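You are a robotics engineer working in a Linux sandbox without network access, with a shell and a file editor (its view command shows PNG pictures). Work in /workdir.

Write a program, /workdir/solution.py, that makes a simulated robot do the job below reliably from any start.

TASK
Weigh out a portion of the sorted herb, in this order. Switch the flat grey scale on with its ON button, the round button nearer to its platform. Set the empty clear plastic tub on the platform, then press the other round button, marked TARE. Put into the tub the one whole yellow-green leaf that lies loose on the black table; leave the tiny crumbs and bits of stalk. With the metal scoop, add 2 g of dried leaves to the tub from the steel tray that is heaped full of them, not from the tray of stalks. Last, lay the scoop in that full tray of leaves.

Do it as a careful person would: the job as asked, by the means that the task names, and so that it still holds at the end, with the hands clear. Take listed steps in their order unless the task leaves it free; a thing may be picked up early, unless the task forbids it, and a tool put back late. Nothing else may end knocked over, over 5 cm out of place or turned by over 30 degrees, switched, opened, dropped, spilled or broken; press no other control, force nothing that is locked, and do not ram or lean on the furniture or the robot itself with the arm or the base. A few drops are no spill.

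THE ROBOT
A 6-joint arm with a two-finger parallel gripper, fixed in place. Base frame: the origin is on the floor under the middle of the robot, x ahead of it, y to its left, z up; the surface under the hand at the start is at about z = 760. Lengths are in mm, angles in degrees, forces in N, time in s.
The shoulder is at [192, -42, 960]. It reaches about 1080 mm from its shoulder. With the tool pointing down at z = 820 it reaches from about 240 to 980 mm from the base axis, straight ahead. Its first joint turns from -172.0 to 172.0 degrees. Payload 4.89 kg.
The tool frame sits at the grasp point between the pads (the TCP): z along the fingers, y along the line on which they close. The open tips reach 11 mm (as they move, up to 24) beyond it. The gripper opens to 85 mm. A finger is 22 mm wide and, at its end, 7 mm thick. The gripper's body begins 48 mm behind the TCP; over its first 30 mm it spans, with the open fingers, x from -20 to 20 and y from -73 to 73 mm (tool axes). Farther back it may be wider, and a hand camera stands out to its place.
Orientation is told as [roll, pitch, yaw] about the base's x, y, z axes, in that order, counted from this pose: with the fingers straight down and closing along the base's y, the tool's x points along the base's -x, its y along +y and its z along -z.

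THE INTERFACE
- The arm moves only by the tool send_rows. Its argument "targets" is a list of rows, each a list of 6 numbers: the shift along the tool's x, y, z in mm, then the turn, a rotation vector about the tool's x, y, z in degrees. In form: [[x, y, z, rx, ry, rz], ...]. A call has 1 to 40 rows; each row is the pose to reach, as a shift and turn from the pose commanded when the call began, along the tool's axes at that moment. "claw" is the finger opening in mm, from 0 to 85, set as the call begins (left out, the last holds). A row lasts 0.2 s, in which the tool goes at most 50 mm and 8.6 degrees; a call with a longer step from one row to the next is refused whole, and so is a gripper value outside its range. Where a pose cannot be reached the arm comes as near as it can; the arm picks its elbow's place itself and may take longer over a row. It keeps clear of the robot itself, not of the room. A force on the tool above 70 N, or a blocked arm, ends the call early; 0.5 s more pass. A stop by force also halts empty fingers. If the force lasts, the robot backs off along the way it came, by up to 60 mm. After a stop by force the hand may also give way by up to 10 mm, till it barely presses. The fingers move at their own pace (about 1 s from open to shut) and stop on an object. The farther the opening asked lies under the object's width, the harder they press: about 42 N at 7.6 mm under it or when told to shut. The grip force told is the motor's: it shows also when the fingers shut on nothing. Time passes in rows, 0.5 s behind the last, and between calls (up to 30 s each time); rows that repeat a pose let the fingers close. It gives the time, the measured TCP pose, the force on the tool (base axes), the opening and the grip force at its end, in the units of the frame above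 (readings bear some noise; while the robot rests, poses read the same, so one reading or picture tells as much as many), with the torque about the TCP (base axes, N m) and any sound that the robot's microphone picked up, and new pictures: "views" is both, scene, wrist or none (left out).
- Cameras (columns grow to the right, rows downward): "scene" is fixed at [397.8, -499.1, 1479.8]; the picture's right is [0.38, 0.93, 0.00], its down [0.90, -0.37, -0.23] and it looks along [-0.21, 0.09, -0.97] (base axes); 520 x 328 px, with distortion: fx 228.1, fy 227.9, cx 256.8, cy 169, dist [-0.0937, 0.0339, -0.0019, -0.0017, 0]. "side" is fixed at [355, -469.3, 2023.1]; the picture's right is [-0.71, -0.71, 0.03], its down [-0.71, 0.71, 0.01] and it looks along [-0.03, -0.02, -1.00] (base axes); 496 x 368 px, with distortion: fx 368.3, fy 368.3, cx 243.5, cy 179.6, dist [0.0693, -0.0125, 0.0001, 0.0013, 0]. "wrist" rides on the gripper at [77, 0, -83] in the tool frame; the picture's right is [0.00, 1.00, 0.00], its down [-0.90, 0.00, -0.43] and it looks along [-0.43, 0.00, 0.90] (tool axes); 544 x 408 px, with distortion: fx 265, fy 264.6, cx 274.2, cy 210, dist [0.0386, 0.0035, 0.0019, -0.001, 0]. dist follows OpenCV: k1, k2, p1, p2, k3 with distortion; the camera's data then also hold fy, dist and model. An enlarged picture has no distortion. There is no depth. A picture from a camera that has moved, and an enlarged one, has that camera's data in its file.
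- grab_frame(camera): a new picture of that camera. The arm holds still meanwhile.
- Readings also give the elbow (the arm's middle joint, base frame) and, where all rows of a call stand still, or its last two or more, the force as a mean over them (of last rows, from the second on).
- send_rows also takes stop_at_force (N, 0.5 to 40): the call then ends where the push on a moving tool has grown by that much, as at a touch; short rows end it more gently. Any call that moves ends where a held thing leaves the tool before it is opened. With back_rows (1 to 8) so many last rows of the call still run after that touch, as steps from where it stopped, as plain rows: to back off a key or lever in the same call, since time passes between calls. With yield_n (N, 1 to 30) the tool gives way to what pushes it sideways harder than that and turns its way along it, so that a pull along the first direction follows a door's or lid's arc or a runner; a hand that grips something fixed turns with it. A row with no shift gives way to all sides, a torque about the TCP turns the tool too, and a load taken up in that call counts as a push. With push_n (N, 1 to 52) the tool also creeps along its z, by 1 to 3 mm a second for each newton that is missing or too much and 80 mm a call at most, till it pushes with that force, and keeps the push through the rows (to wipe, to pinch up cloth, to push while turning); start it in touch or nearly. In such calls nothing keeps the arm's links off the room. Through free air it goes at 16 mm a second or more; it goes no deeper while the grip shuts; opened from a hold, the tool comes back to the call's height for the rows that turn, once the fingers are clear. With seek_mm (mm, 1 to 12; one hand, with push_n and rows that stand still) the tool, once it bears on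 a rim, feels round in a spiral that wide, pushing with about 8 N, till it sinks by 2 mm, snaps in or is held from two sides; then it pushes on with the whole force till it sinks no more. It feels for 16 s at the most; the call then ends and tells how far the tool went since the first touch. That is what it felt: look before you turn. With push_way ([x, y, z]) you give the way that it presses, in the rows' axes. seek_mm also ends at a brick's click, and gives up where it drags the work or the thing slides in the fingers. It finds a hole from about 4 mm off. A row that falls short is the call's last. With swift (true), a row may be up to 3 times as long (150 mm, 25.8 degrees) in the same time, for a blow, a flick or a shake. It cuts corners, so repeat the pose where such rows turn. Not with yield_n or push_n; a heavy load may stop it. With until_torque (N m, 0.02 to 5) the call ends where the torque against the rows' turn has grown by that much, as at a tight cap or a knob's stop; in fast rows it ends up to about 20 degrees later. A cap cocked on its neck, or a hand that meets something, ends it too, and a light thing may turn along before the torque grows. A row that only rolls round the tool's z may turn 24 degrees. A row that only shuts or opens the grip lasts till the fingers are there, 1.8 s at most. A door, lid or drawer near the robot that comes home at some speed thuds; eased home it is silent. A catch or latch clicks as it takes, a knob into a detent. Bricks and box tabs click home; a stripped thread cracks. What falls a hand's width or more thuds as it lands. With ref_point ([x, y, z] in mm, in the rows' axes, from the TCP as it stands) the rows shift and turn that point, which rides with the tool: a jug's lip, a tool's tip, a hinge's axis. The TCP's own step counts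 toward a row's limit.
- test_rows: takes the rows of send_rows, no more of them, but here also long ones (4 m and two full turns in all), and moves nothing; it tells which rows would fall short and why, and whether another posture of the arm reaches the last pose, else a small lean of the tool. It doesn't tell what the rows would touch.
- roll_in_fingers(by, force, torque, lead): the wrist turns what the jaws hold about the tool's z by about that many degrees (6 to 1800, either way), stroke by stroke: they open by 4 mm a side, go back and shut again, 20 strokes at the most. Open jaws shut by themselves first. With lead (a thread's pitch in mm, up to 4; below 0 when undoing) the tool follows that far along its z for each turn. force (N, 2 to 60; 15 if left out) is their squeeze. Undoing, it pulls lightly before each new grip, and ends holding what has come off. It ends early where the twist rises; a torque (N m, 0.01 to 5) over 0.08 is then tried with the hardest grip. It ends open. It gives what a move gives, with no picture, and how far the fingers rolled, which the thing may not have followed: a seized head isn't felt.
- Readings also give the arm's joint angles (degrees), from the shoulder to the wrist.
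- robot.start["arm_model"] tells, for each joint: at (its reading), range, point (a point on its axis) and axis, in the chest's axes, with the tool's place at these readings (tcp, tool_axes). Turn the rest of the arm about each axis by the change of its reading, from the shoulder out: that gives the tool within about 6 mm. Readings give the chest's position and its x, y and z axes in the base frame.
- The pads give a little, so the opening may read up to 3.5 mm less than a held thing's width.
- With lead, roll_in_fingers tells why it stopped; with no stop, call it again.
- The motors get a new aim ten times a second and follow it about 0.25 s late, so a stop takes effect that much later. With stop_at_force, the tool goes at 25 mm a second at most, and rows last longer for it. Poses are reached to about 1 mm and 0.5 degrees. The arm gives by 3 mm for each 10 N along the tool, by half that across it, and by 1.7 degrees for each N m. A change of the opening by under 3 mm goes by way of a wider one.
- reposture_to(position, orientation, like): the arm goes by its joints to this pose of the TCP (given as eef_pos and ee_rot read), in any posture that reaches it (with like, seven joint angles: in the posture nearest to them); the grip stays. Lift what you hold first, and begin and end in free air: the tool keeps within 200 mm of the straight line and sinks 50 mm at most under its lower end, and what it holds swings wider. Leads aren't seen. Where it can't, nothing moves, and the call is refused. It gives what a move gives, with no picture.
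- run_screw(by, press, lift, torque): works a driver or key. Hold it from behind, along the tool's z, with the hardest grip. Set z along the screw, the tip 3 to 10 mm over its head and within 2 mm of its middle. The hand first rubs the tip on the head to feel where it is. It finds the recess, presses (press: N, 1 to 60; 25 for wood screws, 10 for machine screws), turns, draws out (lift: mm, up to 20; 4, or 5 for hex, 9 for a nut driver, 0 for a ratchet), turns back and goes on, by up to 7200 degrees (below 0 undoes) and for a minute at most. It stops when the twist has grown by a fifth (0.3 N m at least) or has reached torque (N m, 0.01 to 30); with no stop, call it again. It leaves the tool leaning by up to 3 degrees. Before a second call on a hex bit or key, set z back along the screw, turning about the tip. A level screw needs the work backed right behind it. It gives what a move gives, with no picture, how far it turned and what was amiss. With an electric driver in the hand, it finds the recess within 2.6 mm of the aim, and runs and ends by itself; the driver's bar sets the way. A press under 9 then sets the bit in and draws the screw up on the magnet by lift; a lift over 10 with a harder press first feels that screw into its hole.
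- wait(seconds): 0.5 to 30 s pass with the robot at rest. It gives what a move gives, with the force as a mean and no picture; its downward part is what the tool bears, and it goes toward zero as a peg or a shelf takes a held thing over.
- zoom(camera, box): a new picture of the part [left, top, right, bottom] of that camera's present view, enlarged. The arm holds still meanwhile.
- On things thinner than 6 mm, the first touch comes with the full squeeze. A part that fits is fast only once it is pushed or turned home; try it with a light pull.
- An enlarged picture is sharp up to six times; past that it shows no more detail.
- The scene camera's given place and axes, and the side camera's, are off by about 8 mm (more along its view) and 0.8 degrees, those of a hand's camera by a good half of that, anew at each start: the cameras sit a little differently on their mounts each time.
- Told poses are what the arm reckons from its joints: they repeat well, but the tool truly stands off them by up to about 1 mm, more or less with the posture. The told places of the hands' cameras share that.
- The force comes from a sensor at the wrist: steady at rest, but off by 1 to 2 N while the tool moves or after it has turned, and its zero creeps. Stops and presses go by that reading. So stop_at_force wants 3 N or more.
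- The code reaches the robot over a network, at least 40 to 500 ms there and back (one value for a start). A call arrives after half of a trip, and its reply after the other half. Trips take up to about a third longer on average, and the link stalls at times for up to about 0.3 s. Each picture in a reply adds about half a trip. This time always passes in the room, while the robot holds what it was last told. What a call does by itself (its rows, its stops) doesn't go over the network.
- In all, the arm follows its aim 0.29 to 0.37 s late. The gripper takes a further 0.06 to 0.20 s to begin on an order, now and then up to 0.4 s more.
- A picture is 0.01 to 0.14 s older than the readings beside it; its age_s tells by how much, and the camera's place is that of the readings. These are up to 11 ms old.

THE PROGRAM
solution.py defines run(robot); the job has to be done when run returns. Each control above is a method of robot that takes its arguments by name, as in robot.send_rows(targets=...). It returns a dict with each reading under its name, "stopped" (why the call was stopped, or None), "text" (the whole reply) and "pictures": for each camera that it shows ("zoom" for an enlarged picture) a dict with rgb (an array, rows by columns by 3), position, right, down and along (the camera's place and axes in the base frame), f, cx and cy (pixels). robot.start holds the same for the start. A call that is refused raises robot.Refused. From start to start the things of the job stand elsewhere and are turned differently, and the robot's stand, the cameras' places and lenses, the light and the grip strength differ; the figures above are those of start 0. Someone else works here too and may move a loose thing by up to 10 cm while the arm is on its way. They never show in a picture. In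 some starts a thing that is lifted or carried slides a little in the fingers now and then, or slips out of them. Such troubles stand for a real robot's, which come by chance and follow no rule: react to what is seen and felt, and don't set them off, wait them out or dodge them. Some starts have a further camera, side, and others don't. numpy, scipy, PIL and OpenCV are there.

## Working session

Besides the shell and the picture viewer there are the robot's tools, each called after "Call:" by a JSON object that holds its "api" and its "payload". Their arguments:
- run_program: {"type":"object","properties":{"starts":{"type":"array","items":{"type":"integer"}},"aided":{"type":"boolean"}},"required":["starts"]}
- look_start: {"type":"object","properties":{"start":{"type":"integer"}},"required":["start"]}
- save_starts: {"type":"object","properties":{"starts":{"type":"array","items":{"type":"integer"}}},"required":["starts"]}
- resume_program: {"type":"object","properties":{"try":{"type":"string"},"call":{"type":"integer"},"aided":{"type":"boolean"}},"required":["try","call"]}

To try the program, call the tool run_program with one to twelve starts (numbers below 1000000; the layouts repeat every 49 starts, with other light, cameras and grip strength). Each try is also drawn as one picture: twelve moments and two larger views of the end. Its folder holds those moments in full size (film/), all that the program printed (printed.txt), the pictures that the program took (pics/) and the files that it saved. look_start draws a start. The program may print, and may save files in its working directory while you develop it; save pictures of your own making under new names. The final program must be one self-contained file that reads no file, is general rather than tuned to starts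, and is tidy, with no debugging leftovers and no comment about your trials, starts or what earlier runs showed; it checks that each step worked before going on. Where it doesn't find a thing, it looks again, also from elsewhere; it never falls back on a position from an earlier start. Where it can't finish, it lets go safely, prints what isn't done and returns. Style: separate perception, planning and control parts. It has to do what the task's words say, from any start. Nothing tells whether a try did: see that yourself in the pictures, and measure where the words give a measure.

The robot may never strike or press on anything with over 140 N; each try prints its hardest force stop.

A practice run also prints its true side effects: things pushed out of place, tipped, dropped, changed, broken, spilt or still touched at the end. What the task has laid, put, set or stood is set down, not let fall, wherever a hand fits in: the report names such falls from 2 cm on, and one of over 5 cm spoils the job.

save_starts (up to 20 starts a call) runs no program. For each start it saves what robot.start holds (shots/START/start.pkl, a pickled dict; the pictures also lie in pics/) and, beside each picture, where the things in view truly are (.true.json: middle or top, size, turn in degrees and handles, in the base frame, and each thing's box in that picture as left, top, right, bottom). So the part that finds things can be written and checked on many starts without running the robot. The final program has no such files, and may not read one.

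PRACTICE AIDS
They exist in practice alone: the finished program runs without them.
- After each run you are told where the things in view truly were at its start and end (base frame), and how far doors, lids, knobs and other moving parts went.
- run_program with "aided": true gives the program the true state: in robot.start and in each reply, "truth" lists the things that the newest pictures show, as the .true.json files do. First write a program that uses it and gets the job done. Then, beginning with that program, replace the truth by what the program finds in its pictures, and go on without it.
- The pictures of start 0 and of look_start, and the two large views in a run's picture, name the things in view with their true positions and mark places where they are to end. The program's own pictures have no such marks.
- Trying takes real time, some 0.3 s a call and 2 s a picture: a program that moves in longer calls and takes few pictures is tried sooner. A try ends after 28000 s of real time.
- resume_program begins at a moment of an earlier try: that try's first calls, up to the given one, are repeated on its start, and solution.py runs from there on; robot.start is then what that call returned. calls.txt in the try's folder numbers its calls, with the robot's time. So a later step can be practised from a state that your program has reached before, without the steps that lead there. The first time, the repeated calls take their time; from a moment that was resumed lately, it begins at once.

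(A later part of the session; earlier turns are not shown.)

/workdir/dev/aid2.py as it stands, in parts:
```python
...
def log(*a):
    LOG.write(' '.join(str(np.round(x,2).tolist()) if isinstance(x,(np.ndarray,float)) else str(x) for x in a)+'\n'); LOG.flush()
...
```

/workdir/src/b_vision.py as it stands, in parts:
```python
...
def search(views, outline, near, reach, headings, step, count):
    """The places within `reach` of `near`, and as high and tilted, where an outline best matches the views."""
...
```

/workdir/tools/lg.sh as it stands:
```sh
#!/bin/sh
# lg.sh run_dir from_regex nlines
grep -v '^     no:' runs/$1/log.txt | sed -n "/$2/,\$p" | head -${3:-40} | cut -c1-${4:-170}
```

Call:
{"api": "run_program", "payload": {"starts": [26,7,35,0,9,1], "aided": true}}

```text
start 26: the program ran to its end; ended at 324 s after 183 calls; force stops 0; side effects: none; picture: runs/033_start26/film.png
truly, at the start (base frame, mm): scale power button middle [226.0, -529.0, 777.0], slid to -0.0 (shut 0.0, open 2.0); weighing tub middle [33.0, -650.0, 782.0], turned 175.0 degrees; scale platform top [305.0, -588.0, 781.0], turned -135.0 degrees; scale tare button middle [210.0, -514.0, 777.0], slid to -0.0 (shut 0.0, open 2.0); stemmed leaf middle [348.0, -469.0, 763.0], turned 124.0 degrees; tea scoop middle [424.0, -297.0, 777.0], turned -47.0 degrees; herb tray middle [697.0, -563.0, 782.0], turned -135.0 degrees; herb tray top [697.0, -563.0, 763.0], turned -135.0 degrees
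truly, at the end (base frame, mm): scale power button middle [226.0, -529.0, 777.0], slid to -0.0 (shut 0.0, open 2.0); weighing tub middle [305.0, -588.0, 803.0], turned 135.0 degrees; scale platform top [305.0, -588.0, 781.0], turned -135.0 degrees; scale tare button middle [210.0, -514.0, 777.0], slid to -0.0 (shut 0.0, open 2.0); stemmed leaf middle [274.0, -648.0, 787.0], turned 153.0 degrees; tea scoop middle [322.0, -574.0, 812.0], turned 42.0 degrees; herb tray middle [697.0, -563.0, 782.0], turned -135.0 degrees; herb tray top [697.0, -563.0, 763.0], turned -135.0 degrees; kitchen scale middle [283.0, -566.0, 770.0], turned -135.0 degrees; leaf crumb middle [332.0, -728.0, 761.0], turned -125.0 degrees; stalk end middle [425.0, -569.0, 761.0], turned 15.0 degrees; small screw lid middle [120.0, -884.0, 767.0], turned -135.0 degrees; stalk tray middle [552.0, -743.0, 782.0], turned -135.0 degrees
truly, parts that move: scale power button slides from 0 (shut) to 2 (open) mm: -0 at the start, -0 to 1.2 on the way, -0 at the end; scale tare button slides from 0 (shut) to 2 (open) mm: -0 at the start, -0 to 1.2 on the way, -0 at the end
Stopped: the display could not be read. Not done: adding 2 g of dried leaves; laying the scoop in the tray; checking the portion at the end.
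734 area 613

start 7: the program ran to its end; ended at 235 s after 137 calls; force stops 0; side effects: none; picture: runs/033_start7/film.png
truly, at the start (base frame, mm): scale power button middle [584.0, -265.0, 777.0], slid to -0.0 (shut 0.0, open 2.0); weighing tub middle [524.0, -568.0, 782.0], turned -118.0 degrees; scale platform top [681.0, -250.0, 781.0], turned -90.0 degrees; scale tare button middle [562.0, -265.0, 777.0], slid to -0.0 (shut 0.0, open 2.0); stemmed leaf middle [573.0, -134.0, 763.0], turned -165.0 degrees; tea scoop middle [617.0, 23.0, 777.0], turned 150.0 degrees; herb tray middle [941.0, 44.0, 782.0], turned -90.0 degrees; herb tray top [941.0, 44.0, 763.0], turned -90.0 degrees; kitchen scale middle [650.0, -250.0, 770.0], turned -90.0 degrees
truly, at the end (base frame, mm): scale power button middle [584.0, -265.0, 777.0], slid to -0.0 (shut 0.0, open 2.0); weighing tub middle [682.0, -253.0, 803.0], turned 180.0 degrees; scale platform top [681.0, -250.0, 781.0], turned -90.0 degrees; scale tare button middle [562.0, -265.0, 777.0], slid to -0.0 (shut 0.0, open 2.0); stemmed leaf middle [682.0, -320.0, 790.0], turned -169.0 degrees; tea scoop middle [681.0, -228.0, 812.0], turned 90.0 degrees; herb tray middle [941.0, 44.0, 782.0], turned -90.0 degrees; herb tray top [941.0, 44.0, 763.0], turned -90.0 degrees; kitchen scale middle [650.0, -250.0, 770.0], turned -90.0 degrees; leaf crumb middle [800.0, -330.0, 761.0], turned -80.0 degrees; stalk end middle [752.0, -152.0, 761.0], turned 60.0 degrees; small screw lid middle [760.0, -590.0, 767.0], turned -90.0 degrees; stalk tray middle [966.0, -185.0, 782.0], turned -90.0 degrees; open packing jar middle [825.0, -665.0, 812.0], turned -75.0 degrees; syrup pump middle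 [1003.0, -580.0, 924.0], slid to -0.0 (shut 0.0, open 13.0)
truly, parts that move: scale power button slides from 0 (shut) to 2 (open) mm: -0 at the start, -0 to 1.4 on the way, -0 at the end; scale tare button slides from 0 (shut) to 2 (open) mm: -0 at the start, -0 to 1.2 on the way, -0 at the end; syrup pump slides from 0 (shut) to 13 (open) mm: -0 at the start, -0 to -0 on the way, -0 at the end
Stopped: a pose was out of reach. Not done: adding 2 g of dried leaves; laying the scoop in the tray; checking the portion at the end.
2011 area 845

start 35: the program ran to its end; ended at 442 s after 282 calls; force stops 0; side effects: none; picture: runs/033_start35/film.png
truly, at the start (base frame, mm): scale power button middle [584.0, -315.0, 777.0], slid to -0.0 (shut 0.0, open 2.0); weighing tub middle [533.0, -573.0, 782.0], turned 60.0 degrees; scale platform top [681.0, -300.0, 781.0], turned -90.0 degrees; scale tare button middle [562.0, -315.0, 777.0], slid to -0.0 (shut 0.0, open 2.0); stemmed leaf middle [705.0, -177.0, 763.0], turned 18.0 degrees; tea scoop middle [666.0, -28.0, 777.0], turned 71.0 degrees; herb tray middle [941.0, -6.0, 782.0], turned -90.0 degrees; herb tray top [941.0, -6.0, 763.0], turned -90.0 degrees; stalk end middle [739.0, -8.0, 761.0], turned -55.0 degrees; stalk end middle [752.0, -202.0, 761.0], turned 60.0 degrees; kitchen scale middle [650.0, -300.0, 770.0], turned -90.0 degrees; stalk end middle [740.0, 164.0, 761.0], turned 10.0 degrees; leaf jar middle [888.0, 241.0, 886.0], turned -78.0 degrees; stalk tray middle [966.0, -235.0, 782.0], turned -90.0 degrees
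truly, at the end (base frame, mm): scale power button middle [584.0, -315.0, 777.0], slid to -0.0 (shut 0.0, open 2.0); weighing tub middle [666.0, -432.0, 794.0], turned 0.0 degrees; scale platform top [681.0, -300.0, 781.0], turned -90.0 degrees; scale tare button middle [562.0, -315.0, 777.0], slid to -0.0 (shut 0.0, open 2.0); stemmed leaf middle [681.0, -325.0, 784.0], turned 91.0 degrees; tea scoop middle [711.0, -10.0, 772.0], turned -93.0 degrees; herb tray middle [941.0, -6.0, 782.0], turned -90.0 degrees; herb tray top [941.0, -6.0, 763.0], turned -90.0 degrees; kitchen scale middle [650.0, -300.0, 770.0], turned -90.0 degrees; leaf crumb middle [800.0, -380.0, 761.0], turned -80.0 degrees; stalk end middle [752.0, -202.0, 761.0], turned 60.0 degrees; small screw lid middle [760.0, -640.0, 767.0], turned -90.0 degrees; stalk tray middle [966.0, -235.0, 782.0], turned -90.0 degrees; open packing jar middle [825.0, -715.0, 812.0], turned -75.0 degrees; syrup pump middle [1003.0, -630.0, 924.0], slid to -0.0 (shut 0.0, open 13.0)
truly, parts that move: scale power button slides from 0 (shut) to 2 (open) mm: -0 at the start, -0 to 1.2 on the way, -0 at the end; scale tare button slides from 0 (shut) to 2 (open) mm: -0 at the start, -0 to 1.3 on the way, -0 at the end; syrup pump slides from 0 (shut) to 13 (open) mm: -0 at the start, -0 to -0 on the way, -0 at the end
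Stopped: the tub was not found. Not done: adding 2 g of dried leaves; laying the scoop in the tray; checking the portion at the end.
1086 area -6

start 0: the program ran to its end; ended at 507 s after 261 calls; force stops 0; side effects: none; picture: runs/033_start0/film.png
truly, at the start (base frame, mm): scale power button middle [190.0, -564.0, 777.0], slid to -0.0 (shut 0.0, open 2.0); weighing tub middle [-13.0, -790.0, 782.0], turned -51.0 degrees; scale platform top [269.0, -623.0, 781.0], turned -135.0 degrees; scale tare button middle [175.0, -549.0, 777.0], slid to -0.0 (shut 0.0, open 2.0); stemmed leaf middle [353.0, -508.0, 763.0], turned -1.0 degrees; tea scoop middle [479.0, -139.0, 777.0], turned -102.0 degrees; herb tray middle [661.0, -599.0, 782.0], turned -135.0 degrees; herb tray top [661.0, -599.0, 763.0], turned -135.0 degrees; kitchen scale middle [247.0, -601.0, 770.0], turned -135.0 degrees
truly, at the end (base frame, mm): scale power button middle [190.0, -564.0, 777.0], slid to -0.0 (shut 0.0, open 2.0); weighing tub middle [273.0, -620.0, 803.0], turned -48.0 degrees; scale platform top [269.0, -623.0, 781.0], turned -135.0 degrees; scale tare button middle [175.0, -549.0, 777.0], slid to -0.0 (shut 0.0, open 2.0); stemmed leaf middle [254.0, -635.0, 787.0], turned 7.0 degrees; tea scoop middle [646.0, -592.0, 792.0], turned 164.0 degrees; herb tray middle [661.0, -599.0, 782.0], turned -135.0 degrees; herb tray top [661.0, -599.0, 763.0], turned -135.0 degrees; kitchen scale middle [247.0, -601.0, 770.0], turned -135.0 degrees; leaf crumb middle [297.0, -764.0, 761.0], turned -125.0 degrees; stalk end middle [389.0, -604.0, 761.0], turned 15.0 degrees; small screw lid middle [85.0, -919.0, 767.0], turned -135.0 degrees; stalk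 tray middle [517.0, -779.0, 782.0], turned -135.0 degrees; open packing jar middle [78.0, -1018.0, 812.0], turned -120.0 degrees; syrup pump middle [264.0, -1084.0, 924.0], slid to -0.0 (shut 0.0, open 13.0)
truly, parts that move: scale power button slides from 0 (shut) to 2 (open) mm: -0 at the start, -0 to 1.3 on the way, -0 at the end; scale tare button slides from 0 (shut) to 2 (open) mm: -0 at the start, -0 to 1.3 on the way, -0 at the end; syrup pump slides from 0 (shut) to 13 (open) mm: -0 at the start, -0 to -0 on the way, -0 at the end
Done: the leaf and 2 g of dried leaves are in the tub, and the scoop lies in the tray.
1798 =0 1241 376 =0 879 =2 area 3083

start 9: the program ran to its end; ended at 425 s after 227 calls; force stops 0; side effects: tea scoop was let fall 5 cm into its place; picture: runs/033_start9/film.png
truly, at the start (base frame, mm): scale power button middle [190.0, -564.0, 777.0], slid to -0.0 (shut 0.0, open 2.0); weighing tub middle [15.0, -675.0, 782.0], turned 72.0 degrees; scale platform top [270.0, -623.0, 781.0], turned -135.0 degrees; scale tare button middle [175.0, -549.0, 777.0], slid to -0.0 (shut 0.0, open 2.0); stemmed leaf middle [494.0, -275.0, 763.0], turned -171.0 degrees; tea scoop middle [562.0, -179.0, 777.0], turned 134.0 degrees; herb tray middle [661.0, -599.0, 782.0], turned -135.0 degrees; herb tray top [661.0, -599.0, 763.0], turned -135.0 degrees; kitchen scale middle [248.0, -601.0, 770.0], turned -135.0 degrees
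truly, at the end (base frame, mm): scale power button middle [190.0, -564.0, 777.0], slid to -0.0 (shut 0.0, open 2.0); weighing tub middle [271.0, -624.0, 803.0], turned 135.0 degrees; scale platform top [270.0, -623.0, 781.0], turned -135.0 degrees; scale tare button middle [175.0, -549.0, 777.0], slid to -0.0 (shut 0.0, open 2.0); stemmed leaf middle [253.0, -649.0, 787.0], turned -170.0 degrees; tea scoop middle [259.0, -658.0, 820.0], turned -111.0 degrees; herb tray middle [661.0, -599.0, 782.0], turned -135.0 degrees; herb tray top [661.0, -599.0, 763.0], turned -135.0 degrees; kitchen scale middle [248.0, -601.0, 770.0], turned -135.0 degrees; leaf crumb middle [297.0, -764.0, 761.0], turned -125.0 degrees; stalk end middle [389.0, -604.0, 761.0], turned 15.0 degrees; small screw lid middle [85.0, -919.0, 767.0], turned -135.0 degrees; stalk tray middle [517.0, -779.0, 782.0], turned -135.0 degrees; open packing jar middle [78.0, -1018.0, 812.0], turned -120.0 degrees; syrup pump middle [264.0, -1084.0, 924.0], slid to -0.0 (shut 0.0, open 13.0)
truly, parts that move: scale power button slides from 0 (shut) to 2 (open) mm: -0 at the start, -0 to 1.2 on the way, -0 at the end; scale tare button slides from 0 (shut) to 2 (open) mm: -0 at the start, -0 to 1.4 on the way, -0 at the end; syrup pump slides from 0 (shut) to 13 (open) mm: -0 at the start, -0 to -0 on the way, -0 at the end
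Stopped: the display could not be read. Not done: adding 2 g of dried leaves; laying the scoop in the tray; checking the portion at the end.
1292 =0 1330 24 760 area 1211

start 1: the program ran to its end; ended at 465 s after 268 calls; force stops 0; side effects: scoop was dropped, not set down; tea scoop was let fall 10 cm into its place; picture: runs/033_start1/film.png
truly, at the start (base frame, mm): scale power button middle [484.0, -315.0, 777.0], slid to -0.0 (shut 0.0, open 2.0); weighing tub middle [484.0, -551.0, 782.0], turned 96.0 degrees; scale platform top [581.0, -300.0, 781.0], turned -90.0 degrees; scale tare button middle [462.0, -315.0, 777.0], slid to -0.0 (shut 0.0, open 2.0); stemmed leaf middle [605.0, -164.0, 763.0], turned -108.0 degrees; tea scoop middle [438.0, -159.0, 777.0], turned -4.0 degrees; herb tray middle [841.0, -6.0, 782.0], turned -90.0 degrees; herb tray top [841.0, -6.0, 763.0], turned -90.0 degrees; kitchen scale middle [550.0, -300.0, 770.0], turned -90.0 degrees; small screw lid middle [660.0, -640.0, 767.0], turned -90.0 degrees
truly, at the end (base frame, mm): scale power button middle [484.0, -315.0, 777.0], slid to -0.0 (shut 0.0, open 2.0); weighing tub middle [589.0, -302.0, 803.0], turned 178.0 degrees; scale platform top [581.0, -300.0, 781.0], turned -90.0 degrees; scale tare button middle [462.0, -315.0, 777.0], slid to -0.0 (shut 0.0, open 2.0); stemmed leaf middle [623.0, -336.0, 787.0], turned -117.0 degrees; tea scoop middle [608.0, -343.0, 813.0], turned -55.0 degrees; herb tray middle [838.0, -6.0, 782.0], turned -91.0 degrees; herb tray top [838.0, -6.0, 763.0], turned -91.0 degrees; kitchen scale middle [550.0, -300.0, 770.0], turned -90.0 degrees; leaf crumb middle [700.0, -380.0, 761.0], turned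 -80.0 degrees; stalk end middle [652.0, -202.0, 761.0], turned 60.0 degrees; small screw lid middle [660.0, -640.0, 767.0], turned -90.0 degrees; stalk tray middle [866.0, -235.0, 782.0], turned -90.0 degrees; open packing jar middle [725.0, -715.0, 812.0], turned -75.0 degrees; syrup pump middle [903.0, -630.0, 924.0], slid to -0.0 (shut 0.0, open 13.0)
truly, parts that move: scale power button slides from 0 (shut) to 2 (open) mm: -0 at the start, -0 to 1.2 on the way, -0 at the end; scale tare button slides from 0 (shut) to 2 (open) mm: -0 at the start, -0 to 1.2 on the way, -0 at the end; syrup pump slides from 0 (shut) to 13 (open) mm: -0 at the start, -0 to -0 on the way, -0 at the end
Stopped: there is no way to grip the scoop. Not done: adding 2 g of dried leaves; laying the scoop in the tray; checking the portion at the end.
1894 =0 1356 84 241 area 553
```

```bash
cd /workdir; for s in 26 7 35 9 1; do echo "== $s"; tools/lg.sh 033_start$s '> add_herb' 200 150 | grep -v follow_scoop | head -32; done
```

```text
== 26
234s #143 > add_herb
234s #143 > seek scoop
238s #145 p52   seek = P(437,-308,28 y134 p0 r12 s0.65)
238s #145 > close_in scoop
251s #150 p55   close_in = [Grasp(Pose[429.7, -303.4, 784.8][180.0, -40.0, 133.0] c0 fTrue),P(435,-309,28 y133 p0 r12 s0.68)]
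253s #151 p55   grip = 57.60
259s #153 p56   scoop_in_hand = Pose[-3.5, -1.4, -7.3][-167.0, -39.5, -0.0]
259s #153 > load_scoop
263s #154 p57   scoop_in_hand = Pose[-3.4, -1.6, -7.0][-166.5, -39.5, 0.0]
263s #154 p57   has_moved = False
279s #159 p59   scoop_in_hand = Pose[-3.5, -2.3, -5.7][-169.2, -39.0, -0.0]
279s #159 p59   load_area = 734.39
279s #159 p59   load_scoop = 734.39
279s #159 > pour
284s #160 p60   scoop_in_hand = Pose[-3.4, -1.1, -7.3][-167.3, -39.8, -0.3]
   REACH , 109.8, 194.3, 155.4, 45.4] elbow: [231.9, -231.1, 1273.1] out of reach, approached as far as the arm can: row 1 (row 1: the arm would meet 
MISHAP a pose was out of reach
290s #162 pour raised FellShort('a pose was out of reach')
290s #162 > let_go
   REACH , 109.9, 193.7, 155.4, 45.4] elbow: [229.8, -228.0, 1275.9] out of reach, approached as far as the arm can: row 1 (row 1: the arm would meet 
MISHAP a pose was out of reach
   stop: stopped in row 17: the force on the tool changed by as much as was asked; the commanded po [343.5, -548.6, 864.7] [-0.5, -0.2, -0.7]
297s #165 p60   grip = 71.30
299s #166 > weigh
299s #166 > let_go
300s #167 p60   grip = 83.50
301s #168 > place_tub
301s #168 > seek tub
306s #170 p61   find_tub = P(306,-587,21 y-44 p-0 r-0 s0.74)
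306s #170 p61   seek = P(306,-587,21 y-44 p-0 r-0 s0.74)
310s #173 p63   read_display = None
313s #176 p65   read_display = None
== 7
132s #87 > add_herb
132s #87 > seek scoop
135s #89 p37   seek = P(604,32,28 y329 p0 r12 s0.77)
135s #89 > close_in scoop
150s #102 p40   close_in = [Grasp(Pose[622.9, 17.9, 794.3][-167.6, 0.0, -31.3] c160 fFalse),P(603,32,28 y329 p0 r14 s0.74)]
153s #103 p40   grip = 59.20
162s #105 > let_go
   stop: stopped in row 11: the force on the tool changed by as much as was asked; the commanded po [635.6, 52.0, 795.0] [0.5, -0.2, 0.4]
168s #108 p41   grip = 73.60
170s #109 > seek scoop
173s #111 p42   seek = P(643,26,28 y91 p0 r12 s0.72)
173s #111 > close_in scoop
186s #116 p45   close_in = [Grasp(Pose[642.7, 33.9, 784.8][180.0, -40.0, 90.8] c0 fTrue),P(643,26,28 y91 p0 r11 s0.71)]
189s #117 p45   grip = 57.60
191s #119 p46   scoop_in_hand = Pose[-3.9, 0.6, -7.4][-167.3, -39.7, 0.5]
191s #119 > load_scoop
195s #120 p47   scoop_in_hand = Pose[-3.5, 0.6, -7.6][-167.1, -39.7, 0.6]
195s #120 p47   has_moved = False
210s #125 p49   scoop_in_hand = Pose[-4.2, 0.2, -7.4][-167.5, -38.7, 0.6]
210s #125 p49   load_area = 2010.55
210s #125 p49   load_scoop = 2010.55
210s #125 > pour
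215s #126 p50   scoop_in_hand = Pose[-4.3, 0.7, -7.3][-167.2, -38.9, 0.4]
   REACH 0, 104.1, 187.1, 153.8, 47.5] elbow: [349.0, -47.9, 1268.0] out of reach, approached as far as the arm can: row 1 (row 1: the arm would meet 
MISHAP a pose was out of reach
221s #128 pour raised FellShort('a pose was out of reach')
221s #128 > let_go
   REACH 0, 104.1, 186.9, 153.8, 47.5] elbow: [347.0, -48.0, 1268.9] out of reach, approached as far as the arm can: row 1 (row 1: the arm would meet 
MISHAP a pose was out of reach
   stop: stopped in row 18: the force on the tool changed by as much as was asked; the commanded po [680.7, -203.6, 860.5] [-0.1, 0.1, -1.2]
227s #131 p50   grip = 71.20
   REACH 0, 103.9, 188.7, 153.8, 47.5] elbow: [359.1, -50.0, 1257.9] out of reach, approached as far as the arm can: row 3 (row 3: the arm would meet 
== 35
268s #167 > add_herb
268s #167 > seek scoop
272s #169 p67   seek = P(672,-11,28 y251 p0 r12 s0.57)
272s #169 > close_in scoop
284s #174 p70   close_in = [Grasp(Pose[662.1, -34.1, 794.4][-168.4, 0.0, -108.0] c150 fFalse),P(671,-12,28 y252 p0 r13 s0.66)]
286s #175 p70   grip = 59.20
   stop: stopped in row 3: the held thing left the tool; the commanded pose is now the measured one [662.8, -33.1, 819.2] [0.5, 0.6, -1.0]
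MISHAP what the fingers held slipped out of them
288s #176 > let_go
290s #177 p70   grip = 30.10
292s #178 > study_scoop
300s #187 p76   find_fallen_scoop = P(696,-25,27 y254 p2 r-9 s0.64)
300s #187 p76   study_scoop = P(696,-25,27 y254 p2 r-9 s0.64)
300s #187 > close_in scoop
316s #192 p79   close_in = [Grasp(Pose[691.0, -32.2, 785.8][-180.0, -38.1, -102.0] c20 fTrue),P(693,-25,28 y253 p0 r21 s0.51)]
318s #193 p79   grip = 56.80
325s #195 p80   scoop_in_hand = Pose[-4.4, -1.3, -4.0][172.3, -39.0, 6.5]
325s #195 > load_scoop
329s #196 p81   scoop_in_hand = Pose[-3.5, -1.9, -4.7][162.9, -36.6, 5.0]
329s #196 p81   has_moved = False
344s #201 p83   scoop_in_hand = Pose[-4.2, -1.7, -4.1][161.8, -33.9, 3.0]
344s #201 p83   load_area = 1085.75
344s #201 p83   load_scoop = 1085.75
344s #201 > pour
349s #202 p84   scoop_in_hand = Pose[-4.1, -1.5, -4.5][161.1, -35.7, 3.7]
MISHAP the tub was not where it had been
349s #202 pour raised Mishap('the tub was not where it had been')
349s #202 > let_go
   stop: stopped in row 21: the held thing left the tool; the commanded pose is now the measured on [620.3, -15.8, 835.4] [-10.0, 1.7, -6.9]
MISHAP what the fingers held slipped out of them
356s #204 p84   grip = 30.10
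358s #205 > weigh
== 9
146s #90 > add_herb
146s #90 > seek scoop
150s #92 p38   seek = P(550,-167,28 y313 p0 r10 s0.73)
150s #92 > close_in scoop
164s #109 p41   close_in = [Grasp(Pose[566.1, -185.2, 794.4][169.8, 0.0, 132.6] c195 fFalse),P(551,-167,28 y313 p0 r11 s0.72)]
166s #110 p41   grip = 59.20
172s #112 > let_go
   stop: stopped in row 12: the force on the tool changed by as much as was asked; the commanded po [525.1, -300.4, 841.3] [-0.4, 0.2, -0.5]
183s #115 p42   grip = 73.50
185s #116 > seek scoop
189s #118 p43   seek = P(556,-261,28 y224 p0 r14 s0.65)
189s #118 > close_in scoop
202s #123 p46   close_in = [Grasp(Pose[536.2, -276.2, 794.3][-165.6, 0.0, -134.8] c150 fFalse),P(554,-260,28 y225 p0 r16 s0.73)]
204s #124 p46   grip = 59.50
212s #126 > let_go
   stop: stopped in row 11: the force on the tool changed by as much as was asked; the commanded po [448.2, -377.2, 796.0] [0.2, 0.3, 0.5]
218s #129 p47   grip = 73.50
221s #130 > seek scoop
224s #132 p48   seek = P(433,-400,28 y45 p0 r11 s0.64)
224s #132 > close_in scoop
238s #137 p51   close_in = [Grasp(Pose[438.4, -394.0, 784.8][180.0, -40.0, 45.2] c0 fTrue),P(433,-400,28 y45 p0 r11 s0.74)]
240s #138 p51   grip = 57.70
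242s #140 p52   scoop_in_hand = Pose[-4.4, 0.1, -7.2][-167.4, -39.8, 0.3]
242s #140 > load_scoop
246s #141 p53   scoop_in_hand = Pose[-3.3, 0.3, -6.7][-166.8, -40.3, 0.4]
246s #141 p53   has_moved = False
261s #146 p55   scoop_in_hand = Pose[-4.2, 0.8, -6.7][-162.5, -39.0, -1.4]
261s #146 p55   load_area = 1292.20
261s #146 p55   load_scoop = 1292.20
261s #146 > pour
266s #147 p56   scoop_in_hand = Pose[-4.2, 0.8, -7.6][-162.1, -39.2, -1.4]
278s #151 p57   scoop_in_hand = Pose[-4.0, 0.7, -7.7][-162.0, -39.2, -1.3]
== 1
127s #81 > add_herb
127s #81 > seek scoop
131s #83 p37   seek = P(455,-159,28 y176 p0 r12 s0.62)
131s #83 > close_in scoop
142s #88 p40   close_in = [Grasp(Pose[431.7, -157.2, 794.4][-168.4, 0.0, 174.9] c150 fFalse),P(456,-161,28 y175 p0 r13 s0.59)]
144s #89 p40   grip = 59.20
150s #91 > let_go
   stop: stopped in row 11: the force on the tool changed by as much as was asked; the commanded po [533.5, 2.3, 794.8] [0.1, 0.5, 0.4]
156s #94 p41   grip = 73.60
158s #95 > seek scoop
161s #97 p42   seek = P(540,-21,28 y90 p0 r10 s0.66)
161s #97 > close_in scoop
174s #102 p45   close_in = [Grasp(Pose[538.7, -12.9, 784.8][180.0, -40.0, 90.0] c0 fTrue),P(539,-21,28 y90 p0 r11 s0.76)]
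177s #103 p45   grip = 57.30
179s #105 p46   scoop_in_hand = Pose[-3.8, -0.2, -7.7][-167.1, -39.8, -0.5]
179s #105 > load_scoop
   stop: stopped in row 11: the held thing left the tool; the commanded pose is now the measured on [640.9, -39.2, 856.2] [0.6, 0.1, -0.8]
MISHAP what the fingers held slipped out of them
182s #106 load_scoop raised Mishap('what the fingers held slipped out of them')
182s #106 > let_go
184s #107 p47   grip = 30.00
185s #108 > weigh
185s #108 > study_scoop
193s #117 p53   find_fallen_scoop = P(541,-19,26 y91 p-2 r-16 s0.68)
193s #117 p53   study_scoop = P(541,-19,26 y91 p-2 r-16 s0.68)
193s #117 > let_go
196s #118 p53   grip = 84.80
196s #118 > place_tub
196s #118 > seek tub
198s #120 p54   find_tub = P(584,-300,21 y-1 p0 r0 s0.72)
198s #120 p54   seek = P(584,-300,21 y-1 p0 r0 s0.72)
202s #123 p56   read_display = 0
```

```bash
cd /workdir && for s in 9 1; do echo "== $s"; tools/lg.sh 033_start$s '> add_herb' 300 150 | grep -v follow_scoop | tail -n +33 | grep -v "find_tub\|  seek =\|> seek\|> let_go\|> place_tub" | head -48; done; echo == 35;  tools/lg.sh 033_start35 '> add_leaf' 300 150 | grep -v "follow_scoop\|find_leaf" | head -40; grep -n "out of reach" runs/033_start26/calls.txt | head -3 | cut -c1-400
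```

```text
== 9
278s #152 p58   read_display = 0
278s #152 p58   pour = 0
278s #152 > load_scoop
283s #153 p59   scoop_in_hand = Pose[-4.0, 0.5, -6.8][-162.1, -39.1, -1.3]
283s #153 p59   has_moved = False
297s #157 p61   scoop_in_hand = Pose[-3.9, 0.9, -7.2][-161.8, -39.0, -1.6]
297s #157 p61   load_area = 1330.39
325s #164 p63   scoop_in_hand = Pose[-3.4, 1.8, -5.9][-152.1, -36.8, -3.3]
325s #164 p63   load_area = 23.97
338s #168 p65   scoop_in_hand = Pose[-2.8, 2.3, -7.3][-145.7, -35.1, -3.6]
338s #168 p65   load_area = 759.61
338s #168 p65   load_scoop = 759.61
338s #168 > pour
343s #169 p66   scoop_in_hand = Pose[-2.4, 1.8, -7.4][-146.0, -34.8, -3.9]
   stop: stopped in row 7: the held thing left the tool; the commanded pose is now the measured one [218.5, -690.0, 882.4] [-0.2, 0.0, -0.5]
MISHAP what the fingers held slipped out of them
355s #173 pour raised Mishap('what the fingers held slipped out of them')
357s #174 p67   grip = 30.10
358s #175 > weigh
358s #175 > study_scoop
367s #184 p73   find_fallen_scoop = None
367s #184 > study_scoop
377s #198 p79   find_fallen_scoop = P(535,-658,46 y313 p1 r4 s0.39)
377s #198 p79   study_scoop = P(535,-658,46 y313 p1 r4 s0.39)
380s #199 p79   grip = 84.90
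383s #201 > close_in tub
395s #206 p83   close_in = [Grasp(Pose[213.7, -587.3, 825.7][167.0, 0.0, 41.3] c-90 fTrue),P(260,-640,21 y-49 p-0 r-0 s0.54)]
397s #207 p83   grip = 7.10
   stop: stopped in row 14: the force on the tool changed by as much as was asked; the commanded po [219.8, -574.8, 825.8] [0.1, -0.3, 1.0]
404s #211 p83   grip = 30.10
413s #217 p86   read_display = None
416s #220 p88   read_display = None
419s #223 p90   read_display = None
419s #223 weigh raised StepFailed('the display could not be read')
419s #223 add_herb raised StepFailed('the display could not be read')
421s #224 p90   grip = 84.90
== 1
202s #123 p56   weigh = 0
206s #125 > close_in scoop
219s #130 p60   close_in = [Grasp(Pose[539.4, -11.6, 784.8][180.0, -40.0, 90.9] c0 fTrue),P(540,-20,28 y91 p0 r-14 s0.72)]
221s #131 p60   grip = 57.30
223s #133 p61   scoop_in_hand = Pose[-4.0, -0.5, -6.9][163.9, -38.7, 1.1]
223s #133 > load_scoop
227s #134 p62   scoop_in_hand = Pose[-3.1, -0.7, -7.2][163.0, -38.9, 1.4]
227s #134 p62   has_moved = False
   stop: stopped in row 29: the held thing left the tool; the commanded pose is now the measured on [752.2, -64.0, 834.8] [1.9, 1.5, 2.7]
MISHAP what the fingers held slipped out of them
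233s #135 load_scoop raised Mishap('what the fingers held slipped out of them')
235s #136 p62   grip = 30.00
236s #137 > weigh
236s #137 > study_scoop
245s #146 p68   find_fallen_scoop = P(725,-66,54 y65 p14 r-10 s0.53)
245s #146 p68   study_scoop = P(725,-66,54 y65 p14 r-10 s0.53)
247s #147 p68   grip = 84.80
253s #152 p71   read_display = 0
253s #152 p71   weigh = 0
253s #152 > study_scoop
262s #161 p77   find_fallen_scoop = P(725,-66,54 y64 p14 r-11 s0.52)
262s #161 p77   study_scoop = P(725,-66,54 y64 p14 r-11 s0.52)
262s #161 > close_in scoop
273s #166 p80   close_in = [Grasp(Pose[720.4, -76.5, 830.4][180.0, 14.3, 64.5] c488 fFalse),P(725,-65,54 y65 p14 r-11 s0.55)]
275s #167 p80   grip = 18.80
   stop: stopped in row 10: the force on the tool changed by as much as was asked; the commanded po [530.1, -38.5, 803.0] [-0.1, -1.0, -0.1]
288s #173 p81   grip = 32.10
290s #174 > study_scoop
298s #183 p87   find_fallen_scoop = P(537,-25,27 y89 p-0 r12 s0.57)
298s #183 p87   study_scoop = P(537,-25,27 y89 p-0 r12 s0.57)
298s #183 > close_in scoop
311s #188 p90   close_in = [Grasp(Pose[536.4, -16.9, 785.2][180.0, -40.1, 89.6] c0 fTrue),P(536,-25,28 y90 p0 r11 s0.67)]
313s #189 p90   grip = 57.30
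315s #191 p91   scoop_in_hand = Pose[-3.8, -0.5, -6.5][-174.4, -42.1, -1.6]
315s #191 > load_scoop
320s #192 p92   scoop_in_hand = Pose[-3.7, -1.0, -5.6][177.9, -41.0, -3.5]
320s #192 p92   has_moved = False
334s #197 p94   scoop_in_hand = Pose[-3.3, -1.7, -6.4][172.9, -41.4, -3.4]
334s #197 p94   load_area = 1894.17
334s #197 p94   load_scoop = 1894.17
334s #197 > pour
339s #198 p95   scoop_in_hand = Pose[-2.5, -2.5, -7.1][171.4, -42.0, -1.4]
351s #202 p96   scoop_in_hand = Pose[-1.0, -0.3, -8.8][-178.1, -46.6, -4.7]
351s #203 p97   read_display = 0
351s #203 p97   pour = 0
351s #203 > load_scoop
355s #204 p98   scoop_in_hand = Pose[-0.6, 0.4, -8.3][-168.5, -44.7, -3.1]
355s #204 p98   has_moved = False
== 35
89s #57 > add_leaf
89s #57 > seek scoop
98s #65 p28   seek = P(672,-10,28 y251 p0 r12 s0.56)
98s #65 > seek leaf
107s #72 p31   seek = P(708,-175,0 y17 p-0 r-0 s1.00)
107s #72 > close_in leaf
118s #77 p34   close_in = [Grasp(Pose[705.7, -168.2, 784.8][180.0, 0.0, 103.0] c82 fTrue),P(707,-174,0 y21 p-0 r-0 s0.92)]
   stop: stopped in row 6: the force on the tool changed by as much as was asked; the commanded pos [706.4, -168.7, 778.4] [0.5, -0.7, 1.1]
124s #80 p34   grip = 44.50
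   stop: stopped in row 5: the held thing left the tool; the commanded pose is now the measured one [706.2, -168.9, 822.7] [-0.1, 0.0, -0.1]
MISHAP what the fingers held slipped out of them
125s #81 > let_go
127s #82 p34   grip = 53.60
131s #86 > seek leaf
134s #88 p37   seek = P(702,-175,0 y21 p-0 r-0 s0.99)
134s #88 > close_in leaf
145s #93 p40   close_in = [Grasp(Pose[700.0, -169.1, 784.8][180.0, 0.0, 106.3] c152 fTrue),P(702,-175,0 y24 p-0 r-0 s0.93)]
   stop: stopped in row 5: the force on the tool changed by as much as was asked; the commanded pos [700.4, -168.8, 778.7] [-0.3, 0.1, 0.9]
150s #96 p40   grip = 44.50
   stop: stopped in row 4: the held thing left the tool; the commanded pose is now the measured one [700.9, -168.8, 809.7] [-0.5, -0.8, -0.1]
MISHAP what the fingers held slipped out of them
152s #97 > let_go
153s #98 p40   grip = 53.60
157s #102 > seek leaf
161s #104 p43   seek = P(701,-178,0 y27 p-0 r-0 s1.00)
161s #104 > close_in leaf
172s #109 p46   close_in = [Grasp(Pose[701.9, -169.9, 786.8][180.0, 0.0, 84.1] c153 fFalse),P(701,-177,0 y29 p-0 r-0 s0.90)]
   stop: stopped in row 6: the force on the tool changed by as much as was asked; the commanded pos [702.4, -170.3, 780.0] [-0.4, 0.0, 0.4]
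178s #112 p46   grip = 32.00
179s #113 p46   grip = 41.90
184s #118 > seek leaf
188s #120 p49   seek = P(702,-178,0 y28 p-0 r-0 s0.99)
188s #120 > close_in leaf
200s #125 p52   close_in = [Grasp(Pose[705.8, -164.5, 788.8][180.0, 15.0, 71.1] c169 fFalse),P(702,-177,0 y31 p-0 r-0 s0.92)]
   stop: stopped in row 6: the force on the tool changed by as much as was asked; the commanded pos [706.5, -165.4, 783.0] [-0.3, -0.1, 0.5]
204s #128 p52   grip = 27.20
206s #129 p52   grip = 37.10
210s #134 > seek leaf
214s #136 p55   seek = P(701,-178,0 y29 p-0 r-0 s0.99)
214s #136 > close_in leaf
```

View /workdir/runs/033_start35/film.png

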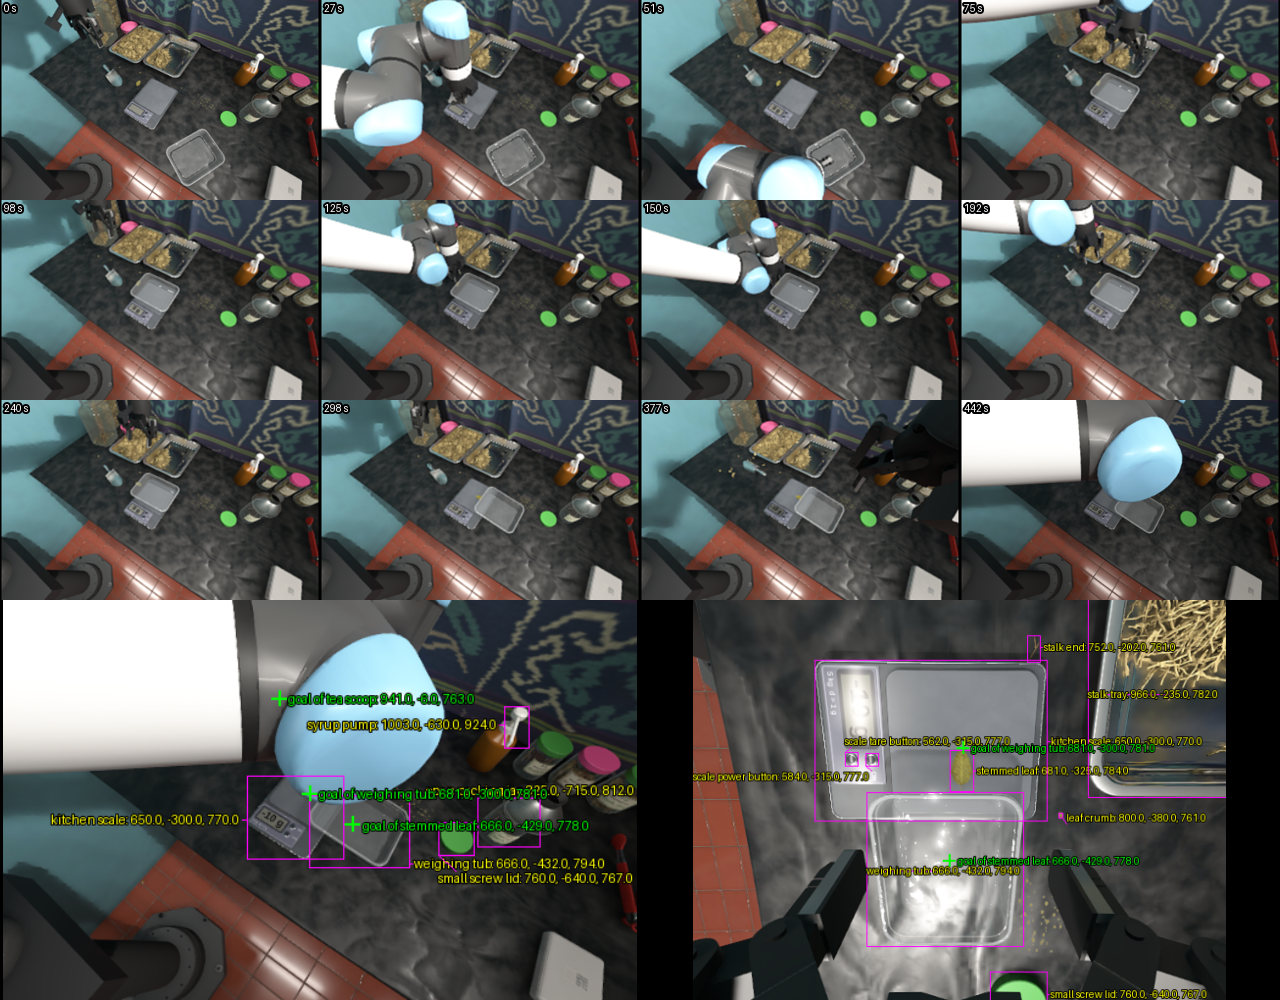

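```bash
cd /workdir && tools/lg.sh 033_start35 '214s #136 > close_in' 300 150 | grep -v "follow_scoop\|find_leaf" | head -18; for s in 26 7 0 9 1; do echo == $s; tools/lg.sh 033_start$s '> add_leaf' 300 110 | sed '/> add_herb/q' | grep "close_in =\|grip =\|MISHAP" | cut -c1-100 | awk '{printf "%s ", ($0 ~ /close_in/) ? "\n" $1 " " $9 $10 $11 $12 " " $13: ($0 ~ /MISHAP/ ? "MISHAP-"$6 : $NF)}'; echo; done; ls runs/033_start26; sed -n 160,164p runs/033_start26/calls.txt | cut -c1-300; echo; tools/lg.sh 033_start1 '355s #204 > load' 100 150 | grep -v "follow_scoop\|find_tub\|  seek =\|> seek\|> let_go\|> place_tub" | head -5;  tools/lg.sh 033_start1 '355s #204 p98   has' 100 150 | grep -v "follow_scoop\|find_tub\|  seek =\|> seek\|> let_go\|> place_tub" | head -25
```

```text
214s #136 > close_in leaf
226s #141 p58   close_in = [Grasp(Pose[701.9, -170.4, 786.8][-180.0, 0.0, 85.6] c203 fFalse),P(701,-177,0 y31 p-0 r-0 s0.91)]
   stop: stopped in row 6: the force on the tool changed by as much as was asked; the commanded pos [701.7, -170.1, 780.1] [0.4, -0.3, 1.0]
   stop: stopped in row 1: the held thing left the tool; the commanded pose is now the measured one [701.7, -169.9, 783.9] [-0.3, -0.7, -0.2]
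MISHAP what the fingers held slipped out of them
230s #144 grip raised Mishap('what the fingers held slipped out of them')
230s #144 > let_go
232s #145 p58   grip = 41.30
236s #149 > seek leaf
240s #151 p61   seek = P(703,-179,0 y90 p0 r0 s0.99)
240s #151 > close_in leaf
251s #156 p64   close_in = [Grasp(Pose[702.6, -177.8, 786.9][180.0, 0.0, 88.2] c3 fTrue),P(703,-178,0 y88 p0 r0 s0.88)]
   stop: stopped in row 6: the force on the tool changed by as much as was asked; the commanded pos [703.1, -178.5, 782.0] [-0.4, -0.1, 0.2]
256s #159 p64   grip = 25.60
263s #162 p64   grip = 35.20
268s #167 > add_herb
268s #167 > seek scoop
272s #169 p67   seek = P(672,-11,28 y251 p0 r12 s0.57)
== 26

152s 0.0,40.8]c88fTrue),P(347,-464  40.00 MISHAP-get 54.00 
186s 0.0,64.2]c152fFalse),P(346,-4  27.20 37.30 
215s 0.0,52.7]c3fTrue),P(375,-424,  25.60 35.30 
== 7

115s 0.0,104.5]c47fTrue),P(572,-134  44.40 54.00 
== 0

160s -20.0,177.9]c28fTrue),P(356,  20.40 MISHAP-get 34.50 
190s -20.0,177.6]c78fTrue),P(356,-  19.50 MISHAP-get 33.60 
218s 0.0,82.8]c80fTrue),P(356,-505  44.10 MISHAP-slipped 53.10 
247s -10.0,-177.7]c125fTrue),P(35  25.50 36.00 
== 9

123s 0.0,-169.6]c4fTrue),P(490,-27  25.70 35.60 
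== 1

110s 0.0,71.7]c4fTrue),P(604,-165,0  25.60 35.60 
calls.txt
film
film.png
log.txt
pics
printed.txt
rec.pkl
solution.py
160 284.0 s send_rows
161 289.0 s send_rows
162 290.1 s send_rows
163 291.3 s send_rows
164 295.5 s send_rows

355s #204 p98   has_moved = False
368s #208 p100   scoop_in_hand = Pose[-1.8, 0.1, -7.4][-166.3, -38.2, -3.3]
368s #208 p100   load_area = 1355.55
394s #215 p102   scoop_in_hand = Pose[-3.5, 1.1, -6.7][-151.6, -34.0, -2.8]
394s #215 p102   load_area = 84.14
407s #219 p104   scoop_in_hand = Pose[-3.7, 1.1, -6.3][-147.5, -31.7, -1.9]
407s #219 p104   load_area = 240.88
407s #219 p104   load_scoop = 240.88
407s #219 > pour
412s #220 p105   scoop_in_hand = Pose[-1.8, 1.4, -6.5][-146.4, -32.3, -2.5]
   stop: stopped in row 13: the held thing left the tool; the commanded pose is now the measured on [599.0, -318.3, 926.4] [0.7, -2.6, -1.0]
MISHAP what the fingers held slipped out of them
415s #221 pour raised Mishap('what the fingers held slipped out of them')
417s #222 p105   grip = 33.20
417s #222 > weigh
417s #222 > study_scoop
424s #231 p111   find_fallen_scoop = P(637,-210,67 y268 p2 r178 s0.36)
424s #231 p111   study_scoop = P(637,-210,67 y268 p2 r178 s0.36)
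424s #231 > study_scoop
433s #240 p117   find_fallen_scoop = P(736,-220,59 y271 p7 r197 s0.39)
433s #240 p117   study_scoop = P(736,-220,59 y271 p7 r197 s0.39)
433s #240 > close_in scoop
443s #246 > study_scoop
451s #255 p124   find_fallen_scoop = None
451s #255 > study_scoop
```

```bash
cd /workdir && cat > tools/holds.py <<'EOF'
import glob,re,sys
for d in sorted(glob.glob('/workdir/runs/*/log.txt')):
    run=d.split('/')[3]
    if not any(run.startswith(p) for p in sys.argv[1:]): continue
    t=0; what=None; held=None; out=[]; inj=False
    for l in open(d):
        m=re.match(r'(\d+)s ',l)
        if m: t=int(m.group(1))
        m=re.search(r'> close_in (\w+)',l)
        if m: what=m.group(1); armed=True
        m=re.search(r'grip = ([\d.]+)',l)
        if m and what:
            w=float(m.group(1))
            if held is None and armed and not (what=='scoop' and 23<w<25): held=(t,w); armed=False; lost=False
            elif held:
                out.append(f"{what[0]}{held[1]:.0f}:{t-held[0]-2}{'!' if lost else ''}{'i' if inj else ''}"); held=None; inj=False
        if 'left the tool' in l or 'slipped' in l: lost=True
        if 'INJECT' in l: inj=True
    print(run,*out)
EOF
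python3 tools/holds.py 01 02 03 | awk 'NF>1' | tail -62
```

```text
019_start1 t7:9
019_start17 t7:9
019_start19 t7:10
019_start26 t7:9
019_start3 t7:7
019_start35 t7:9
019_start7 t7:8
020_start0 t7:9 l23:1! l24:5 s19:134 s19:23 s19:168 s19:3! s19:53
020_start1 t7:8 l26:6
020_start17 t7:9 l26:7 s19:220
020_start19 t7:9 l26:7 s20:108
020_start22 t7:9 l26:6 s19:137
020_start26 t7:9 l23:2! l26:6 s19:178 s19:135!
020_start29 t7:8 l26:6 s18:14
020_start3 t7:7 l26:5 s19:174
020_start35 t7:8 l22:1! l26:5 s18:12 s18:8 s19:178 s19:51
020_start7 t7:8 l44:3!
021_start0 t7:9 l26:4 l26:6 s19:313
021_start1 t7:8 l26:5 s18:3! s18:9 s20:46
021_start17 t7:9 l26:6 s20:490
021_start19 t7:10 l26:8 s20:109 s20:13
021_start22 t7:9 l26:5 s20:127!
021_start26 t7:8 l20:1 l26:7 s19:2! s20:223 s18:10 s20:12
021_start29 t7:8 l85:187 l85:188 l85:188
021_start3 t7:7 l26:5 s19:260
021_start35 t7:8 l22:2! l20:0 l26:5 s18:11 s20:85
021_start7 t7:9 l44:4 l26:6 s18:5 s18:4 s18:4 s18:10 s20:129 s20:11 s18:9 s20:12
022_start0 s20:166!
022_start1 s20:129!
022_start12 s18:8 s20:308
022_start17 s20:390
022_start19 s20:351
022_start3 s19:30
022_start35 s18:11 s19:47
022_start7 s18:13 s20:15!
024_start0 t7:8 l25:3! l26:6 s20:91
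024_start12 t7:7 l26:5 s18:8 s20:119
024_start17 t7:9 l26:6 s20:240
024_start22 t7:9 l26:5 s20:89
024_start26 t7:9 l22:1!
024_start29 t7:8 l25:5 s18:12 s19:48
024_start3 t7:7 l26:5 s19:85
024_start5 t7:8 l26:7 s18:9 s20:2! s20:85
024_start7 t7:9 l44:3 l26:6 s18:14 s20:17!
024_start9 t7:8 l26:8 s18:14 s20:85 s20:6! s20:6!
025_start0 t7:8 l0:28 l25:5 s20:41!i s0:1 s0:1 s22:1 s34:2 s36:2 s18:14 s18:9 s20:8
025_start26 t7:8 l0:29 l0:29 l0:28 l0:29
025_start3 t7:7 l26:6 s19:58!i s59:11 s19:57!i s0:0 s0:-1 s0:-1 s0:-1 s0:0 s0:0 s0:0 s0:0
025_start35 t7:8 l0:26 l0:26 l25:5 s59:11 s20:46!i
025_start7 t7:9 l0:26 l25:5 s60:14 s20:15!i s59:11 s20:54!i s59:12 s20:6! s20:15 s20:39!i
025_start9 t7:8 l26:2! l20:0 l20:-1 l20:0 l20:0 l34:25 l34:25 l34:2
032_start1 s20:9 s20:16! s19:7 s58:30 s20:13! s20:7 s58:10! s19:7 s19:30
032_start26 s20:6! s20:8 s19:36 s58:36 s20:3! s20:7 s58:34 s19:35
032_start5 s60:4! s19:7 s20:31 s57:31 s20:21! s20:8 s58:30 s19:31
032_start7 s60:14 s20:7 s20:30 s58:30 s20:31 s58:31 s19:30
032_start9 s60:2! s59:14 s20:7 s20:32 s58:32 s20:31 s20:7 s58:32 s19:3!
033_start0 t7:4! t7:8 l20:0 l20:-1 l44:1! l26:5 s57:147! s57:15
033_start1 t7:8 l26:5 s59:10 s57:5! s57:12! s19:11 s57:102!
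033_start26 t7:8 l40:0 l27:-1 l26:6 s58:42
033_start35 t7:9 l44:1! l44:1! l32:-1 l27:0 l41:22 s35:21 s30:26 s30:10
033_start7 t7:8 l44:5 s59:13 s58:36
033_start9 t7:8 l26:8 s59:15 s60:12 s58:115! t7:5
```

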